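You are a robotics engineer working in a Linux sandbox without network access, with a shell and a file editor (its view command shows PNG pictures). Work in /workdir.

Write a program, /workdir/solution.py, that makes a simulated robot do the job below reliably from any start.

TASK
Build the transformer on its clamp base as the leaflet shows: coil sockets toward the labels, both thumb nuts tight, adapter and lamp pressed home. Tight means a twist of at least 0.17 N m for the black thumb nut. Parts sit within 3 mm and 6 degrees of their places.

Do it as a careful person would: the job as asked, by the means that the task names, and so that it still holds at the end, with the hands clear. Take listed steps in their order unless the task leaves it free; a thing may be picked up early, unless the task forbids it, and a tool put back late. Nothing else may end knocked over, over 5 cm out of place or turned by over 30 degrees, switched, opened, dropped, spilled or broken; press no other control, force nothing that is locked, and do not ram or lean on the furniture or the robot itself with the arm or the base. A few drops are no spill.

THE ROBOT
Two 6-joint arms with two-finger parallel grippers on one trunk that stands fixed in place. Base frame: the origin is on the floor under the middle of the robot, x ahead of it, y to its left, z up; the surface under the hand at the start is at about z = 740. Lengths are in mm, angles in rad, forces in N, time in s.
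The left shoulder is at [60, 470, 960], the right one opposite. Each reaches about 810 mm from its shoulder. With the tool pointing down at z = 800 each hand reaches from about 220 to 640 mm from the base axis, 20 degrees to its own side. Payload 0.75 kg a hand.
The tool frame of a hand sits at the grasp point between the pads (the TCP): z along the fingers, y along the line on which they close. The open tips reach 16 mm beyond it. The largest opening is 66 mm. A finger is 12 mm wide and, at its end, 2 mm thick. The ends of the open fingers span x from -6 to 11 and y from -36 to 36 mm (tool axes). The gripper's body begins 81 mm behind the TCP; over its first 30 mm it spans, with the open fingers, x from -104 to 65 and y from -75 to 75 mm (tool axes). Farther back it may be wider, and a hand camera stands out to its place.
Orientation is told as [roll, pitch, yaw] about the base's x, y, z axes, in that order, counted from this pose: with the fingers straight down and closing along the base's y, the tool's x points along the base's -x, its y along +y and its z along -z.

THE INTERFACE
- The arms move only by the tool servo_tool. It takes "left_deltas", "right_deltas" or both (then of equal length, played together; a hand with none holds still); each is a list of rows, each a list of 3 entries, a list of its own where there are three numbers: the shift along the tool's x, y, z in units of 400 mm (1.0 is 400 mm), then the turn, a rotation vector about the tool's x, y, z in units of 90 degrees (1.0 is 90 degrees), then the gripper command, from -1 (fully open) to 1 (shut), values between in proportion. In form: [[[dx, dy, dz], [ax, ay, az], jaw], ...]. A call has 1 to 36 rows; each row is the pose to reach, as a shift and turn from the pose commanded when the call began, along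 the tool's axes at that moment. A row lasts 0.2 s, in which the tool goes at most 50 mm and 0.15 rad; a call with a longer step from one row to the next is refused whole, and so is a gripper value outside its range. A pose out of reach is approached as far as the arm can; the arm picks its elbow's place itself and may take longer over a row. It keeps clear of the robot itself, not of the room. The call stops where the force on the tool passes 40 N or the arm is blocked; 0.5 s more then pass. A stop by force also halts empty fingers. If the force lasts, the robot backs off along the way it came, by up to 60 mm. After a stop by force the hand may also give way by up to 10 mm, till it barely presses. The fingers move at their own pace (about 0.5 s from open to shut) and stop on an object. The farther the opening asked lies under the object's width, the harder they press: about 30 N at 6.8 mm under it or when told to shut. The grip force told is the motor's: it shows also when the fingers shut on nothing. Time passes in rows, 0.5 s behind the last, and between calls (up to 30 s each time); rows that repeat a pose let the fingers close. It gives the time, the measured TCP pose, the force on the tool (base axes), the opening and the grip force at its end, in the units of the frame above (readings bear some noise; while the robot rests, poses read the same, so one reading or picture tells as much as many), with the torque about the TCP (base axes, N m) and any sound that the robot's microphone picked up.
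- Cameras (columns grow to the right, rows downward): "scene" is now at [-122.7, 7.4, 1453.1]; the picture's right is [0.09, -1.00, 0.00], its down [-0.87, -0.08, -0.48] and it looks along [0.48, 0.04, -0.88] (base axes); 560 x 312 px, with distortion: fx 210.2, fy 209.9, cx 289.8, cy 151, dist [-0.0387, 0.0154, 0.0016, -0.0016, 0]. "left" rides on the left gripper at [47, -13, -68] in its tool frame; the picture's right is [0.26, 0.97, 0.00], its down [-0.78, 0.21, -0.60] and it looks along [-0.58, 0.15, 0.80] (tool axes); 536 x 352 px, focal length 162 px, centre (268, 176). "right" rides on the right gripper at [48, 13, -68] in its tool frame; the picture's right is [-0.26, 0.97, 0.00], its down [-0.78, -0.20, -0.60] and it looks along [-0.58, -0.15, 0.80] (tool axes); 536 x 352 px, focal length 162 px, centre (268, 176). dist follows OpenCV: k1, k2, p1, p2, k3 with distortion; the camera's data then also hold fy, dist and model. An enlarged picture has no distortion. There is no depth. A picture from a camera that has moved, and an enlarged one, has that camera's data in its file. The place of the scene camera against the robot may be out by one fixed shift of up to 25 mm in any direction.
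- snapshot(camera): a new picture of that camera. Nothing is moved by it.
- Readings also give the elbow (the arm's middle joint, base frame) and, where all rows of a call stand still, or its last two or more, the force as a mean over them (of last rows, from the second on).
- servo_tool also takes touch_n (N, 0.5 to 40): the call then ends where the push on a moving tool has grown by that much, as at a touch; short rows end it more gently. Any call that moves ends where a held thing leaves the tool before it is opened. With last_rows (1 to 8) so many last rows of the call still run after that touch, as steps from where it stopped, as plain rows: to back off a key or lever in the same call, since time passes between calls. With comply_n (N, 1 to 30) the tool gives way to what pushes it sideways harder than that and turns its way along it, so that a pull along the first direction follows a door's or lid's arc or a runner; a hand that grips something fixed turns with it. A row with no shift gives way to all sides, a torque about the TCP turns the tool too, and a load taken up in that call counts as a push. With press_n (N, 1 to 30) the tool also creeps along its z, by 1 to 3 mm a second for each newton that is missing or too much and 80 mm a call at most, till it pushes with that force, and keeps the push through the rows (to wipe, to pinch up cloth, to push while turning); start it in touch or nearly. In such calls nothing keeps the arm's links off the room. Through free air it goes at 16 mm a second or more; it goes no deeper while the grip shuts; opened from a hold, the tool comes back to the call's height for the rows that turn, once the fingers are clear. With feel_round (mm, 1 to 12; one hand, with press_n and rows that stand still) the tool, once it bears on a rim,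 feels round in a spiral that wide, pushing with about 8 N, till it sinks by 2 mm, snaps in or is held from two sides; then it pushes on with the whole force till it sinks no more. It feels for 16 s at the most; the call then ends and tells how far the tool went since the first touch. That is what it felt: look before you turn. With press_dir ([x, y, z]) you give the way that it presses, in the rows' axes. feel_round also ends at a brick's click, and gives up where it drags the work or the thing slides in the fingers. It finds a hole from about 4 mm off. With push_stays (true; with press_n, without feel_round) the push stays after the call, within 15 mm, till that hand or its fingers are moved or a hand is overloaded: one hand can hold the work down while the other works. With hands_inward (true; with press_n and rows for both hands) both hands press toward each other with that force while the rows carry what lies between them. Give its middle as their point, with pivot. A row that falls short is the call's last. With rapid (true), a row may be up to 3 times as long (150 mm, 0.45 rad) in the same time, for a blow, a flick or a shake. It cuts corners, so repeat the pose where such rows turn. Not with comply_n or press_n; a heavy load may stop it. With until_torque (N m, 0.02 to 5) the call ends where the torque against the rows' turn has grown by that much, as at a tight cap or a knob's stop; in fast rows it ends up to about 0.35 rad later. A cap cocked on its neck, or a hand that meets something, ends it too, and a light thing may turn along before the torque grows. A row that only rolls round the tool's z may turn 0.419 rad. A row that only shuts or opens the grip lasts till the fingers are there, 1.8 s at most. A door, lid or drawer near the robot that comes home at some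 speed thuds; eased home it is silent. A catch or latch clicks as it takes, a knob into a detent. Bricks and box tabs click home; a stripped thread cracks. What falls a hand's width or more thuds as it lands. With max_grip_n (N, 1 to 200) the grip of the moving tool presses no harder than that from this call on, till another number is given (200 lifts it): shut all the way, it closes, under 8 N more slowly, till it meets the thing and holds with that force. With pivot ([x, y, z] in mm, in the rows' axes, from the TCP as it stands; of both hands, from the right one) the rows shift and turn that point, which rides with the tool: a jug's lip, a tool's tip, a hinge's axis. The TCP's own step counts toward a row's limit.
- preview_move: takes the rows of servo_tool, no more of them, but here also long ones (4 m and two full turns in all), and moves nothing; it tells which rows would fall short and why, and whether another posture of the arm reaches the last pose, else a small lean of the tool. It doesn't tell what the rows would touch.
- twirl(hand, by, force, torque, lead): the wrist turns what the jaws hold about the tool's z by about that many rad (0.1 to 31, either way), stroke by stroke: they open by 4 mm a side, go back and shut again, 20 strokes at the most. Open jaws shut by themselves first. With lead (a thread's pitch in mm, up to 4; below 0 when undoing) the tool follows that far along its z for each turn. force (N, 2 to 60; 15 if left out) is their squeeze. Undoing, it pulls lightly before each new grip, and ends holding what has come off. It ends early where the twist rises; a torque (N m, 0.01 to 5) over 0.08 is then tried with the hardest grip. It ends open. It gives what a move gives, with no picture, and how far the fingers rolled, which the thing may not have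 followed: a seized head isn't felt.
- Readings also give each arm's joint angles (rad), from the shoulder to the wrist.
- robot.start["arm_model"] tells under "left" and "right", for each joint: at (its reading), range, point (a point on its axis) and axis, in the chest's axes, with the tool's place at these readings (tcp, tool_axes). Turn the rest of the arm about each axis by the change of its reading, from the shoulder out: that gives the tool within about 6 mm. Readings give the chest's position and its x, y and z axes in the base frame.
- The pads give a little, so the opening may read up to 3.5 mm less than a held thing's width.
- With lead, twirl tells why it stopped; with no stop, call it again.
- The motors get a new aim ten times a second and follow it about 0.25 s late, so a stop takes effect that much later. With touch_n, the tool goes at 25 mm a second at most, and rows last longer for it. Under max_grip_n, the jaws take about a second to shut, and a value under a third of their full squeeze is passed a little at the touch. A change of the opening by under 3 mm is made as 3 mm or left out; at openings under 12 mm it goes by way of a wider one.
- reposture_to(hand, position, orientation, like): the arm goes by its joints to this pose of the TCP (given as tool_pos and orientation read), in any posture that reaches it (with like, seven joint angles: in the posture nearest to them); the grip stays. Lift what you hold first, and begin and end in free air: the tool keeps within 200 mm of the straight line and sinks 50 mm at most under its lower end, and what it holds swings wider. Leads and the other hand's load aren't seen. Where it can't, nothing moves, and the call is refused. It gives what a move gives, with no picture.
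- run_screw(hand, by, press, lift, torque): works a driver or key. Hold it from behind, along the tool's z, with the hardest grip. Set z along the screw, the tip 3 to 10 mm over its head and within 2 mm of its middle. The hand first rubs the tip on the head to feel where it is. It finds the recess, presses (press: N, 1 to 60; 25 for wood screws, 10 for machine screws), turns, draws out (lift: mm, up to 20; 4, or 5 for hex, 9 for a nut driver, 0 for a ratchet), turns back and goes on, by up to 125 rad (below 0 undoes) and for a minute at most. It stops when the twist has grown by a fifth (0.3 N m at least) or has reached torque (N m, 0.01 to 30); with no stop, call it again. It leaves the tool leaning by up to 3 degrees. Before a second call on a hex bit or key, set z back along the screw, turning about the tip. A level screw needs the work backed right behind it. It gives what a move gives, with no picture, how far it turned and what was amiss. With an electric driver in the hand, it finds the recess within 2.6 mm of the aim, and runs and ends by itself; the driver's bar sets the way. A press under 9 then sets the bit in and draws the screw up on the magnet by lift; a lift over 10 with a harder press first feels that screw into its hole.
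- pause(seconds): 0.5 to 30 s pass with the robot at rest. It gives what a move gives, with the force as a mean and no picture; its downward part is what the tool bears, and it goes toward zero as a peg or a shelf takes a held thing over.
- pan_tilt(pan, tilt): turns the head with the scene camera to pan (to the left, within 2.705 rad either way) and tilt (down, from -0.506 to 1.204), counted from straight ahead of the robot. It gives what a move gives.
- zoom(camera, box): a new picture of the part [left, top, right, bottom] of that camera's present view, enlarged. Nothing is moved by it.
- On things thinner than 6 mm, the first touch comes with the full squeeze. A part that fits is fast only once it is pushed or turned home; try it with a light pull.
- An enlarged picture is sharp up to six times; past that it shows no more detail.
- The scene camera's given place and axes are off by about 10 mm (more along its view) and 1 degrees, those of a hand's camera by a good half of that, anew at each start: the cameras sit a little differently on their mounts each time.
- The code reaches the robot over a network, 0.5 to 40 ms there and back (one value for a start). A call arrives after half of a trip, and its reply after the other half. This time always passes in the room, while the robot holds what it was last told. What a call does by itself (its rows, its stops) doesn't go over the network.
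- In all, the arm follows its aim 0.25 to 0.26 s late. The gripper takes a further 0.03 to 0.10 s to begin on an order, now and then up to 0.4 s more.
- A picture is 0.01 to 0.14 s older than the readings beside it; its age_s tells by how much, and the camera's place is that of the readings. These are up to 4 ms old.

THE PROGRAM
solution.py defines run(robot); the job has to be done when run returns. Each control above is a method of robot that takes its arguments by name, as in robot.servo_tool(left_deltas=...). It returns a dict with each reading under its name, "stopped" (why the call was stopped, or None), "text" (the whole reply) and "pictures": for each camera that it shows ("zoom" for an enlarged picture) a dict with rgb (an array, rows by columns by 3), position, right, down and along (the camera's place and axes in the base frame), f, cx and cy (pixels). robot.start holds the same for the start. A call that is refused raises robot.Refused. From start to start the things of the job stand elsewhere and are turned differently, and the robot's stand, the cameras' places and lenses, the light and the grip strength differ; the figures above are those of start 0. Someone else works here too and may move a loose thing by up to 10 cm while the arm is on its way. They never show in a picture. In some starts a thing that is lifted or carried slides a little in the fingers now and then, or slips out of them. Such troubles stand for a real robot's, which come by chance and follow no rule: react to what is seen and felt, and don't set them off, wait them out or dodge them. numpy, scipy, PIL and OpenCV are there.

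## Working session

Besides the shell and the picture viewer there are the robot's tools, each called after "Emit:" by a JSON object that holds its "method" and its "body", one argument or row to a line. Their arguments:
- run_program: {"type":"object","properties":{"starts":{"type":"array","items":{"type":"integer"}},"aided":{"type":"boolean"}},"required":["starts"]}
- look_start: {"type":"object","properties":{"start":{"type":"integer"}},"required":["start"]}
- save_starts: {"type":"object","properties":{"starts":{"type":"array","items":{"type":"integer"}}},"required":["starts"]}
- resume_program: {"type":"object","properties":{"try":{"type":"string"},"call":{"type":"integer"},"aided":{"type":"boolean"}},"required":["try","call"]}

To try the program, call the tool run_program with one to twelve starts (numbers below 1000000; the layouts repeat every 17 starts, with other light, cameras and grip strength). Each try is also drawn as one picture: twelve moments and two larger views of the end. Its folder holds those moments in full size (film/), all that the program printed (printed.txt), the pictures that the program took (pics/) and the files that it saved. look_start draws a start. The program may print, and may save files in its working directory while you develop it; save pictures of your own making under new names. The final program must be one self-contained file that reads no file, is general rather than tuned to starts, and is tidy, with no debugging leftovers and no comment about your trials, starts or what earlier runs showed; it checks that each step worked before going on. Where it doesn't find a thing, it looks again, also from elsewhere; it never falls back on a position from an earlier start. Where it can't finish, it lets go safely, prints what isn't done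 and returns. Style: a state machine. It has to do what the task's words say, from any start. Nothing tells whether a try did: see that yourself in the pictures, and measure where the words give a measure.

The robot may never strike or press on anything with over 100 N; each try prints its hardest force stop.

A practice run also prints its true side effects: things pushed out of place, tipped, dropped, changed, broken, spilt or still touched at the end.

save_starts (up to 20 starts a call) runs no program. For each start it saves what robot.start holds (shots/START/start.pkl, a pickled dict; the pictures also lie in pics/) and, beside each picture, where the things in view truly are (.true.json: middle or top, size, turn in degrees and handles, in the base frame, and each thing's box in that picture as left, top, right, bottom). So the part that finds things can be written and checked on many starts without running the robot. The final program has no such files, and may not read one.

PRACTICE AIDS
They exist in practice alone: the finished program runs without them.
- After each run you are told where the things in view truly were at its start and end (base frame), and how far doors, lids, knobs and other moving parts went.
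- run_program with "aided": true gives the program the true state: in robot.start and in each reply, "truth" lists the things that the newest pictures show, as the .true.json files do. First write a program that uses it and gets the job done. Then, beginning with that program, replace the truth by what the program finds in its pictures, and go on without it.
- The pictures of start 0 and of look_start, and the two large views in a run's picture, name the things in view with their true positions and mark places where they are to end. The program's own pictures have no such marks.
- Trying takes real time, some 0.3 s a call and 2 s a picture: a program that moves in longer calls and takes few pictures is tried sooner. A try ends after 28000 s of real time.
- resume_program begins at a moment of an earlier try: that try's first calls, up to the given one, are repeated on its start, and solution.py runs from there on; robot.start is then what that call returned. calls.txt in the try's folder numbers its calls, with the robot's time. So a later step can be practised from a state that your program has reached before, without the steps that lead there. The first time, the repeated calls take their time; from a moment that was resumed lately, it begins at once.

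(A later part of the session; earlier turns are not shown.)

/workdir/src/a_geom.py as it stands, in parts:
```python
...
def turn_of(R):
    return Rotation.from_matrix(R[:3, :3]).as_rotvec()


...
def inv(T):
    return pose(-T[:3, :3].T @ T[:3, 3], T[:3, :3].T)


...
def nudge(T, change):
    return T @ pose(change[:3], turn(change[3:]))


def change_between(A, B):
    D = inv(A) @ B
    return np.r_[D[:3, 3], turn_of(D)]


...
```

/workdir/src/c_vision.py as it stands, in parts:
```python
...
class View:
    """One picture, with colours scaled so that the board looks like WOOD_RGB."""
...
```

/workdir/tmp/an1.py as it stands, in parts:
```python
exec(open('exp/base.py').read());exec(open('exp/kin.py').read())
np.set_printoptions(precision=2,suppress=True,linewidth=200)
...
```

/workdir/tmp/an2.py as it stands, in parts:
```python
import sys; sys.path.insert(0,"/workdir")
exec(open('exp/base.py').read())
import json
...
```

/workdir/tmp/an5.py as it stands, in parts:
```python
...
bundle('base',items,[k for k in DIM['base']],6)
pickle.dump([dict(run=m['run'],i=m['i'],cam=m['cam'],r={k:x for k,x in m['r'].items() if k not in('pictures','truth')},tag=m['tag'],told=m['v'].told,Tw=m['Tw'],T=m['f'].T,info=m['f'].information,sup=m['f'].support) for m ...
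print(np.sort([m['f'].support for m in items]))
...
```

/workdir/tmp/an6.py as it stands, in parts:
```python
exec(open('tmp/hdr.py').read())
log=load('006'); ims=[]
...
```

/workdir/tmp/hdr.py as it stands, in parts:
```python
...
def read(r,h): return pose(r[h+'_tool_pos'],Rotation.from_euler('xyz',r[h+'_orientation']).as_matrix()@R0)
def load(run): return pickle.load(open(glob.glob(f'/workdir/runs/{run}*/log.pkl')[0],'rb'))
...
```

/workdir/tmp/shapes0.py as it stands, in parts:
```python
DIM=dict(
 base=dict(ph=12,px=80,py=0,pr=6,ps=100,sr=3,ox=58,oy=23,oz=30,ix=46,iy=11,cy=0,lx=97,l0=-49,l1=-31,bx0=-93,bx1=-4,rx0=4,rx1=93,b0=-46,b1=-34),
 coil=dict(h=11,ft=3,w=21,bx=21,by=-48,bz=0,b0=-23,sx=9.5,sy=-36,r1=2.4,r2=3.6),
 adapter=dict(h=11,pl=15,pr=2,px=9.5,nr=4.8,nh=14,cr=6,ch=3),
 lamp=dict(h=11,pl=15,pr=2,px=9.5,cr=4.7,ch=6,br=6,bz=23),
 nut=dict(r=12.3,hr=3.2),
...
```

View /workdir/tmp/a.png

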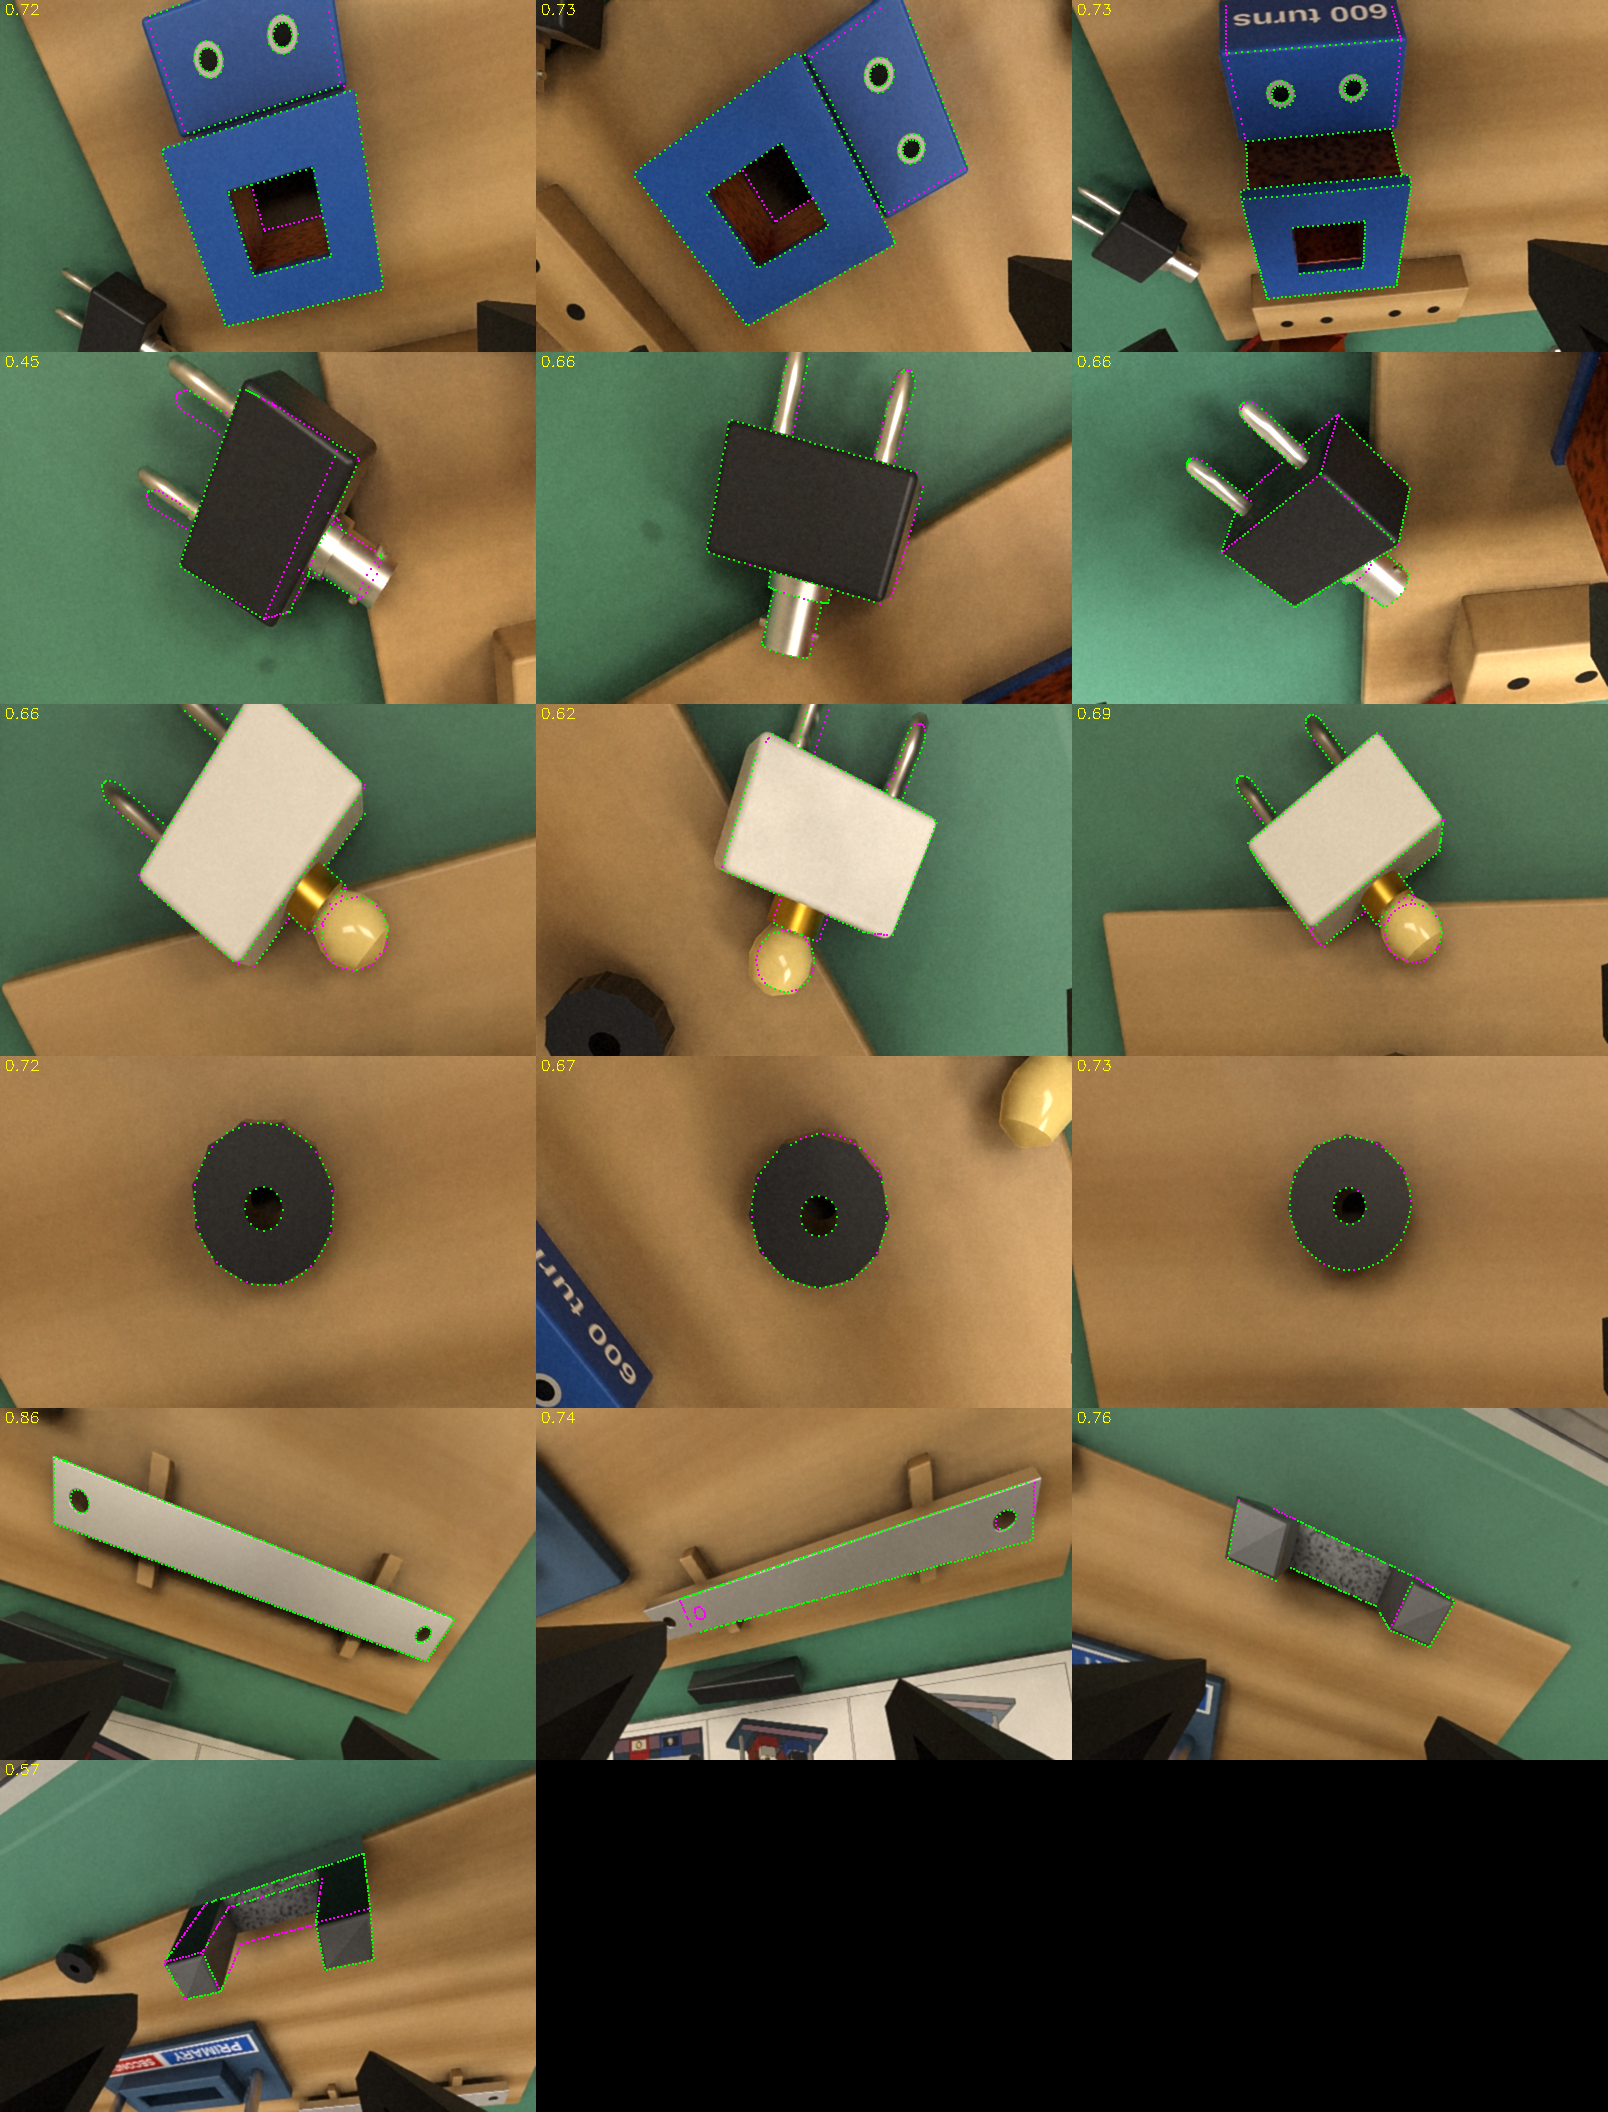

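```bash
cd /workdir; cat >> tmp/shapes0.py <<'E'
DIM['coil'].update(h=10.75,ft=3.2,w=21.4,bx=23,by=-48,bz=0.5,b0=-23.2,sx=9.5,sy=-36.5,r1=2.35,r2=3.7)
DIM['bar'].update(hr=3.75); DIM['nut'].update(hr=3.35)
E
cat > tmp/an7.py <<'E'
exec(open('tmp/hdr.py').read())
from scipy.optimize import least_squares
ns={}; exec(open('exp/base.py').read()+open('exp/kin.py').read(),ns)
fk,getq,ikn,frames=ns['fk'],ns['getq'],ns['ikn'],ns['frames']
D=pickle.load(open('tmp/cal.pkl','rb'))
groups={}
for m in D: groups.setdefault((m['run'],m['cam']),[]).append(m)
def grav(h,q):
    T,P,A=frames(h,q); z=T[:3,2]; W=P[3]; E=P[2]; S=P[0]
    ms=[(0.8,S+.6*(E-S),1),(0.32,E+.35*(W-E),2),(0.41,E+.85*(W-E),3),(0.12,W+45*z,4),(0.42+.17,W+100*z-10*T[:3,0],5)]
    return np.array([sum(np.cross(c-P[j],[0,0,-9.81*m])@A[j] for m,c,k in ms if k>=j) for j in range(6)])/1000
for key,ms in groups.items():
    h=key[1]; Ms=[inv(read(m['r'],h))@m['told'] for m in ms]
    M=nudge(Ms[0],np.median([change_between(Ms[0],x) for x in Ms],0))
    for m in ms:
        m['M']=M; m['q']=ikn(h,m['told']@inv(M),getq(m['r'],h)); m['true']=m['Tw']@inv(m['T']); m['g']=grav(h,m['q'])
    print(key,M[:3,3],np.std([change_between(M,x) for x in Ms],0)*[1,1,1,57,57,57],np.abs([m['q']-getq(m['r'],h) for m in ms]).mean(0)*1000)
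pickle.dump(groups,open('tmp/cal2.pkl','wb'))
def res(x,ms,h,mode):
    out=[]
    for m in ms:
        dq=x[:6]/100+x[18:24]/100*m['g']+x[24:30]/100*np.tanh(m['g']/0.05)
        T=nudge(np.eye(4),x[12:18]*[1,1,1,.01,.01,.01])@fk(h,m['q']+dq); Mm=nudge(m['M'],x[6:12]*[1,1,1,.01,.01,.01])
        Tt=m['true']@inv(Mm); out.append(np.r_[Tt[:3,3]-T[:3,3],turn_of(Tt[:3,:3]@T[:3,:3].T)*200])
    return np.r_[np.ravel(out),x/mode]
e=1e-3
for nm,mode in (('off+mount',np.r_[[4]*6,5,5,5,1,1,1,[e]*18]),('+grav',np.r_[[4]*6,5,5,5,1,1,1,[e]*6,[3]*6,[e]*6]),('+back',np.r_[[4]*6,5,5,5,1,1,1,[e]*6,[3]*6,[1]*6]),('+root',np.r_[[4]*6,5,5,5,1,1,1,[5]*3,1,1,1,[3]*6,[1]*6])):
    print(nm)
    for key,ms in groups.items():
        s=least_squares(res,np.zeros(30),args=(ms,key[1],mode),x_scale=mode,max_nfev=6); r=s.fun[:-30].reshape(-1,6)
        print(key[0][4:],key[1][0],'rms',r.std(0),'off',s.x[:6],'mnt',s.x[6:12],*(['c',s.x[18:24]] if nm!='off+mount' else []),*(['b',s.x[24:]] if nm in('+back',) else []))
E
python3 tmp/an7.py
```

```text
('007_start7', 'left') [ 47.19 -13.45 -67.63] [0.66 0.91 0.69 0.05 0.06 0.05] [2.1  2.55 3.35 1.8  2.23 2.85]
('007_start7', 'right') [ 47.53  12.88 -68.11] [0.18 0.23 0.17 0.05 0.05 0.04] [0.59 1.62 1.69 0.76 1.22 1.13]
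('007_start10', 'left') [ 45.88 -12.09 -67.44] [1.12 0.52 0.38 0.05 0.03 0.04] [1.78 1.33 2.37 1.56 2.1  3.05]
('007_start10', 'right') [ 47.7   12.66 -68.1 ] [0.41 0.35 0.21 0.06 0.05 0.04] [0.65 2.11 2.66 1.38 2.84 1.98]
('007_start3', 'left') [ 47.1  -12.74 -67.42] [1.27 0.94 0.85 0.04 0.04 0.04] [2.59 1.9  5.58 0.87 3.24 2.9 ]
('007_start3', 'right') [ 47.67  12.62 -68.27] [0.28 0.17 0.19 0.04 0.04 0.04] [0.76 2.87 3.36 0.81 1.32 1.85]
off+mount
start7 l rms [0.64 1.17 0.67 0.7  0.67 0.39] off [ 1.84  0.91 -1.13 -0.89  3.89  0.97] mnt [-2.18 -1.88 -4.12 -0.2  -0.43 -0.19]
start7 r rms [0.41 0.54 0.6  0.46 0.6  0.41] off [ 0.83  0.   -0.29 -1.38 -0.33  4.65] mnt [ 1.12 -0.32 -7.67 -0.02  0.17  0.46]
start10 l rms [0.62 0.41 0.26 0.41 0.37 0.37] off [ 0.77 -0.38  0.41 -1.87  0.67 -1.4 ] mnt [ 0.96 -5.75  9.05 -0.72  0.02 -0.12]
start10 r rms [0.58 0.78 0.72 0.38 0.4  0.72] off [-0.05 -1.41  2.41  1.69 -3.62 -4.46] mnt [-6.28  0.61 -2.16 -0.14  0.71  0.33]
start3 l rms [0.5  0.89 0.58 0.46 0.59 0.57] off [-0.13 -1.23  1.62 -1.41 -1.29 -0.6 ] mnt [-1.84  1.36 -0.11  0.2  -1.43 -1.06]
start3 r rms [0.58 0.89 0.94 0.48 0.37 0.26] off [-1.21  0.14 -0.26  2.04  1.64  0.3 ] mnt [-0.41  5.66 -5.11  1.01 -0.1  -0.04]
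+grav
start7 l rms [0.64 1.17 0.65 0.75 0.61 0.36] off [ 1.83  1.27 -1.26 -0.88  3.81  0.96] mnt [-2.16 -1.77 -4.3  -0.21 -0.43 -0.19] c [-0.   -0.05  0.03 -0.21  0.35  1.33]
start7 r rms [0.39 0.53 0.48 0.53 0.57 0.34] off [ 0.85 -0.71 -1.35 -1.46 -0.34  4.66] mnt [ 1.17 -0.51 -7.29 -0.04  0.2   0.48] c [-0.    0.07  0.32  0.94  0.29 -0.13]
start10 l rms [0.52 0.35 0.26 0.3  0.45 0.21] off [ 0.78 -0.66 -0.41 -1.85  0.75 -1.38] mnt [ 0.9  -5.83  9.53 -0.81  0.02 -0.11] c [-0.    0.02  0.27  1.29  0.19 -0.97]
start10 r rms [0.61 0.76 0.61 0.48 0.32 0.61] off [-0.04 -2.75  0.17  1.59 -3.57 -4.38] mnt [-6.15  0.   -1.34 -0.09  0.63  0.28] c [-0.    0.12  0.74  0.97 -0.77 -1.54]
start3 l rms [0.45 0.82 0.54 0.63 0.45 0.42] off [-0.17 -1.91  0.37 -1.23 -1.14 -0.59] mnt [-1.82  0.88  0.62  0.2  -1.42 -1.06] c [-0.    0.06  0.38  1.38 -0.47 -1.07]
start3 r rms [0.48 0.82 0.92 0.44 0.44 0.29] off [-1.22 -0.55  2.71  2.04  1.68  0.3 ] mnt [-0.39  5.4  -4.79  0.98 -0.11 -0.05] c [ 0.    0.09 -0.91  0.24  1.47  0.04]
+back
start7 l rms [0.63 1.16 0.64 0.75 0.59 0.36] off [ 1.83  1.15 -1.2  -0.91  3.88  0.97] mnt [-2.16 -1.82 -4.19 -0.23 -0.43 -0.19] c [ 0.   -0.04  0.03 -0.85  0.67  0.2 ] b [-0.    0.07 -0.08  0.18 -0.08  0.39]
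start7 r rms [0.39 0.52 0.47 0.53 0.58 0.35] off [ 0.84 -0.65 -1.17 -1.45 -0.38  4.67] mnt [ 1.21 -0.5  -7.3  -0.05  0.22  0.5 ] c [-0.    0.07  0.3   0.8   0.17 -0.02] b [-0.   -0.04 -0.07  0.05  0.08 -0.05]
start10 l rms [0.53 0.33 0.25 0.3  0.46 0.16] off [ 0.78 -0.59 -0.31 -1.85  0.69 -1.35] mnt [ 0.91 -5.78  9.46 -0.81  0.01 -0.11] c [-0.    0.02  0.24  1.39 -0.03 -0.17] b [ 0.   -0.04 -0.02 -0.06  0.08 -0.3 ]
start10 r rms [0.61 0.76 0.61 0.48 0.33 0.6 ] off [-0.04 -2.58  0.08  1.59 -3.45 -4.37] mnt [-6.15  0.03 -1.38 -0.09  0.63  0.28] c [ 0.    0.12  0.76  0.82 -0.78 -0.18] b [ 0.   -0.16  0.    0.01 -0.13 -0.41]
start3 l rms [0.44 0.81 0.56 0.63 0.45 0.43] off [-0.17 -1.77  0.19 -1.28 -1.15 -0.59] mnt [-1.82  0.92  0.58  0.19 -1.42 -1.06] c [ 0.    0.06  0.44  1.51 -0.41 -0.14] b [-0.   -0.11  0.01 -0.08 -0.02 -0.25]
start3 r rms [0.47 0.81 0.92 0.44 0.41 0.31] off [-1.22 -0.54  2.68  2.04  1.7   0.3 ] mnt [-0.39  5.42 -4.77  0.96 -0.11 -0.05] c [-0.    0.1  -0.95 -0.36  1.75 -0.03] b [-0.   -0.03  0.17  0.13 -0.06 -0.01]
+root
start7 l rms [0.41 0.38 0.53 0.44 0.61 0.22] off [ 1.33 -0.09  0.18 -1.18  3.07 -0.24] mnt [-2.08 -1.76 -3.86 -0.29 -0.36 -0.24] c [-0.    0.    0.1  -0.01  0.95  0.1 ]
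start7 r rms [0.34 0.34 0.38 0.43 0.55 0.28] off [ 0.92  0.46 -1.34 -1.56 -0.28  4.14] mnt [ 1.31 -0.25 -7.45  0.    0.18  0.42] c [-0.    0.01  0.07  0.86  0.55  0.04]
start10 l rms [0.24 0.21 0.18 0.27 0.18 0.12] off [ 0.18 -0.04  0.02 -1.76  0.98 -1.67] mnt [ 0.76 -4.94  9.26 -0.51  0.13 -0.05] c [ 0.    0.   -0.17  0.55  0.07 -0.  ]
start10 r rms [0.34 0.3  0.47 0.35 0.27 0.24] off [-0.11 -0.68  1.36  1.78 -3.   -4.69] mnt [-5.88 -0.4  -0.72 -0.14  0.6   0.23] c [-0.    0.05 -0.25  0.83  0.23  0.01]
start3 l rms [0.37 0.32 0.43 0.42 0.42 0.22] off [-0.19 -0.47  0.69 -1.27 -0.7   0.19] mnt [-1.76  1.33  0.1   0.2  -1.45 -1.02] c [ 0.    0.02 -0.28  0.69  0.41 -0.01]
start3 r rms [0.42 0.79 0.92 0.41 0.37 0.33] off [-0.86 -1.28  2.48  1.87  1.59  0.49] mnt [-0.28  5.41 -4.79  0.98 -0.15 -0.06] c [ 0.    0.12 -0.72 -0.24  1.46 -0.03]
```

```bash
cd /workdir; python3 - <<'E'
s=open('tmp/an7.py').read()
i=s.index("for nm,mode in")
s=s[:i].replace("    print(key,M","    if 0: print(key,M")+'''
base=np.r_[[4]*6,5,5,5,1,1,1,[e]*18]; grv=base.copy(); grv[18:24]=3; root=base.copy(); root[12:18]=[5,5,5,1,1,1]
for src in ('tool','joints'):
  for key,ms in groups.items():
    h=key[1]
    for m in ms:
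        m['q']=ikn(h,read(m['r'],h),getq(m['r'],h)) if src=='tool' else getq(m['r'],h)
  for nm,mode in (('off+mount',base),('+grav',grv),('+root',root)):
    print(src,nm)
    for key,ms in groups.items():
        s=least_squares(res,np.zeros(30),args=(ms,key[1],mode),x_scale=mode,max_nfev=6); r=s.fun[:-30].reshape(-1,6)
        if src=='tool' or nm=='off+mount': print(key[0][4:],key[1][0],'rms',r.std(0),*(['c',s.x[18:24]] if nm=='+grav' else ['root',s.x[12:18]] if nm=='+root' else [s.x[:12]]))
for key,ms in groups.items():
    h=key[1]; print(key,np.mean([change_between(fk(h,getq(m['r'],h)),read(m['r'],h)) for m in ms],0)*[1,1,1,200,200,200],np.std([change_between(fk(h,getq(m['r'],h)),read(m['r'],h)) for m in ms],0)*[1,1,1,200,200,200])
for h in ('left','right'):
    Ms=[]
    for s in range(17):
        st=pickle.load(open(f'shots/{s}/start.pkl','rb')); Ms.append(inv(read(st,h))@View(st['pictures'][h]).told)
    print(np.mean(Ms,0).round(4).tolist(),np.std(Ms,0)[:3,3])
'''
open('tmp/an8.py','w').write(s)
E
python3 tmp/an8.py
```

```text
tool off+mount
start7 l rms [0.51 1.08 0.68 0.69 0.67 0.44] [ 1.53  1.   -1.25 -0.88  3.99  0.7  -1.3  -1.68 -4.52 -0.28 -0.39 -0.2 ]
start7 r rms [0.34 0.54 0.6  0.48 0.61 0.41] [ 0.82  0.09 -0.48 -1.27 -0.24  4.59  0.96 -0.29 -7.57 -0.04  0.18  0.47]
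start10 l rms [0.34 0.23 0.25 0.41 0.34 0.26] [ 0.66  0.07 -0.32 -1.94  0.84 -1.42  0.98 -6.52  7.96 -0.64  0.05 -0.09]
start10 r rms [0.55 0.72 0.66 0.37 0.48 0.62] [ 0.02 -1.44  2.38  1.73 -3.53 -4.43 -6.27  0.67 -1.87 -0.17  0.73  0.35]
start3 l rms [0.39 0.7  0.42 0.42 0.49 0.44] [ 0.13 -0.92  1.04 -1.44 -1.19 -0.29 -1.57  1.34 -0.59  0.25 -1.43 -1.05]
start3 r rms [0.56 0.88 0.91 0.5  0.38 0.24] [-1.18 -0.04 -0.13  2.03  1.63  0.34 -0.4   5.47 -4.65  1.04 -0.09 -0.03]
tool +grav
start7 l rms [0.52 1.06 0.66 0.72 0.61 0.41] c [-0.   -0.06 -0.14 -0.16  0.51  1.64]
start7 r rms [0.33 0.53 0.48 0.54 0.58 0.36] c [ 0.    0.07  0.31  0.83  0.21 -0.09]
start10 l rms [0.32 0.24 0.26 0.31 0.32 0.17] c [ 0.    0.02 -0.18  0.78  0.64 -0.78]
start10 r rms [0.57 0.71 0.52 0.45 0.39 0.52] c [ 0.    0.12  0.67  0.94 -0.55 -1.36]
start3 l rms [0.37 0.66 0.42 0.51 0.4  0.33] c [ 0.    0.03  0.31  1.07 -0.15 -0.65]
start3 r rms [0.47 0.82 0.88 0.48 0.43 0.27] c [ 0.    0.1  -0.78  0.22  1.29  0.14]
tool +root
start7 l rms [0.36 0.34 0.5  0.45 0.65 0.25] root [ 5.06  6.38 -1.31  0.45 -0.15 -0.72]
start7 r rms [0.28 0.37 0.39 0.42 0.56 0.36] root [-4.27 -0.5   0.93 -0.12  0.43 -0.75]
start10 l rms [0.24 0.22 0.21 0.32 0.27 0.16] root [-1.39  1.25 -1.17 -0.    0.36  0.3 ]
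start10 r rms [0.34 0.25 0.43 0.34 0.39 0.25] root [-2.27 -2.9  -0.4  -0.09  0.05 -0.48]
start3 l rms [0.35 0.35 0.34 0.41 0.45 0.21] root [-3.56 -0.14 -1.07 -0.    0.38  0.66]
start3 r rms [0.51 0.84 0.93 0.46 0.37 0.31] root [-0.71 -0.67  0.43 -0.09  0.26 -0.2 ]
joints off+mount
start7 l rms [0.57 1.16 0.78 0.69 0.72 0.4 ] [ 1.55  0.89 -1.08 -0.88  3.91  0.66 -1.32 -1.52 -4.89 -0.34 -0.42 -0.23]
start7 r rms [0.47 0.64 0.79 0.5  0.63 0.49] [ 0.84 -0.16 -0.23 -1.37 -0.28  4.73  1.07 -0.34 -7.56 -0.06  0.19  0.49]
start10 l rms [0.36 0.37 0.29 0.39 0.4  0.21] [ 0.67 -0.06 -0.16 -1.93  0.82 -1.52  0.98 -6.25  7.76 -0.73  0.03 -0.11]
start10 r rms [0.51 0.78 0.83 0.4  0.47 0.66] [ 0.02 -1.57  2.54  1.71 -3.53 -4.35 -6.22  0.84 -2.06 -0.24  0.73  0.36]
start3 l rms [0.48 0.72 0.51 0.45 0.55 0.55] [ 0.13 -1.14  1.28 -1.44 -1.22 -0.37 -1.51  1.49 -0.67  0.19 -1.41 -1.04]
start3 r rms [0.57 0.9  0.93 0.47 0.35 0.28] [-1.17 -0.22  0.04  2.03  1.67  0.43 -0.28  5.52 -4.62  0.95 -0.08 -0.02]
joints +grav
joints +root
('007_start7', 'left') [ 0.18 -0.04 -0.51  0.04 -0.16 -0.12] [0.23 0.39 0.28 0.22 0.18 0.19]
('007_start7', 'right') [-0.1   0.03 -0.64 -0.1  -0.16  0.17] [0.38 0.37 0.44 0.21 0.17 0.24]
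('007_start10', 'left') [ 0.08 -0.05 -0.6  -0.01 -0.19 -0.19] [0.24 0.35 0.24 0.15 0.19 0.27]
('007_start10', 'right') [-0.08 -0.11 -0.6   0.06 -0.15  0.15] [0.35 0.36 0.38 0.27 0.18 0.17]
('007_start3', 'left') [-0.02  0.16 -0.66 -0.06 -0.13 -0.17] [0.4  0.43 0.3  0.17 0.16 0.22]
('007_start3', 'right') [ 0.03  0.08 -0.51  0.01 -0.17  0.17] [0.37 0.33 0.3  0.19 0.14 0.2 ]
[[0.2561, -0.7758, -0.5767, 47.4108], [0.9667, 0.2054, 0.153, -12.3684], [-0.0003, -0.5966, 0.8025, -68.0297], [0.0, 0.0, 0.0, 1.0]] [1.33 1.12 0.14]
[[-0.256, -0.7758, -0.5766, 47.2241], [0.9667, -0.2055, -0.1527, 12.5075], [-0.0, -0.5965, 0.8026, -67.7272], [0.0, 0.0, 0.0, 1.0]] [1.26 0.47 1.81]
```

```bash
cd /workdir && ls -la . src exp tmp runs | head -100
```

```text
.:
total 52
drwxr-xr-x  9 agent agent 4096 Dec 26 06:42 .
drwxr-xr-x 22 root  root  4096 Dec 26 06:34 ..
drwxr-xr-x  2 agent agent 4096 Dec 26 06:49 exp
drwxr-xr-x  2 agent agent 4096 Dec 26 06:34 pics
drwxr-xr-x 10 agent agent 4096 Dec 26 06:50 runs
drwxr-xr-x 19 agent agent 4096 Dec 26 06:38 shots
-rw-r--r--  1 agent agent 6457 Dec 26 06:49 solution.py
drwxr-xr-x  2 agent agent 4096 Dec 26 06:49 src
drwxr-xr-x  3 agent agent 4096 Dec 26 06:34 start0
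drwxr-xr-x  2 agent agent 4096 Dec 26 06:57 tmp
-rw-r--r--  1 agent agent 1816 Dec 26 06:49 tools.py

exp:
total 28
drwxr-xr-x 2 agent agent 4096 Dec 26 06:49 .
drwxr-xr-x 9 agent agent 4096 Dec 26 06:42 ..
-rw-r--r-- 1 agent agent 2219 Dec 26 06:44 base.py
-rw-r--r-- 1 agent agent 1349 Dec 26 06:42 e1.py
-rw-r--r-- 1 agent agent 1623 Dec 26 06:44 e2.py
-rw-r--r-- 1 agent agent 2521 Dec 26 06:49 e3.py
-rw-r--r-- 1 agent agent 1717 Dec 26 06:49 kin.py

runs:
total 40
drwxr-xr-x 10 agent agent 4096 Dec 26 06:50 .
drwxr-xr-x  9 agent agent 4096 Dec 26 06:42 ..
drwxr-xr-x  3 agent agent 4096 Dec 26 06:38 002_start1
drwxr-xr-x  4 agent agent 4096 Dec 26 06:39 003_start0
drwxr-xr-x  4 agent agent 4096 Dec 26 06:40 004_start0
drwxr-xr-x  4 agent agent 4096 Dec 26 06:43 005_start0
drwxr-xr-x  4 agent agent 4096 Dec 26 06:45 006_start14
drwxr-xr-x  4 agent agent 4096 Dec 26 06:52 007_start10
drwxr-xr-x  4 agent agent 4096 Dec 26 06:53 007_start3
drwxr-xr-x  4 agent agent 4096 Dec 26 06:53 007_start7

src:
total 28
drwxr-xr-x 2 agent agent  4096 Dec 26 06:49 .
drwxr-xr-x 9 agent agent  4096 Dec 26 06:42 ..
-rw-r--r-- 1 agent agent  6900 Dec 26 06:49 a_geom.py
-rw-r--r-- 1 agent agent 10460 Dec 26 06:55 c_vision.py

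tmp:
total 4376
drwxr-xr-x 2 agent agent    4096 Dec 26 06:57 .
drwxr-xr-x 9 agent agent    4096 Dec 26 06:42 ..
-rw-r--r-- 1 agent agent 3577992 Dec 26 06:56 a.png
-rw-r--r-- 1 agent agent    1090 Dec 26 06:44 an1.py
-rw-r--r-- 1 agent agent    1021 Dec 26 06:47 an2.py
-rw-r--r-- 1 agent agent     618 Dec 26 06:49 an3.py
-rw-r--r-- 1 agent agent    1004 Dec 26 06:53 an4.py
-rw-r--r-- 1 agent agent     882 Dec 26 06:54 an5.py
-rw-r--r-- 1 agent agent    1078 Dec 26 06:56 an6.py
-rw-r--r-- 1 agent agent    2058 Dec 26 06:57 an7.py
-rw-r--r-- 1 agent agent    2690 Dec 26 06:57 an8.py
-rw-r--r-- 1 agent agent  401174 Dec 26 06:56 cal.pkl
-rw-r--r-- 1 agent agent  448556 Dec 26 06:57 cal2.pkl
-rw-r--r-- 1 agent agent    2154 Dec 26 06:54 hdr.py
-rw-r--r-- 1 agent agent    3312 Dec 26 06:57 shapes0.py
```

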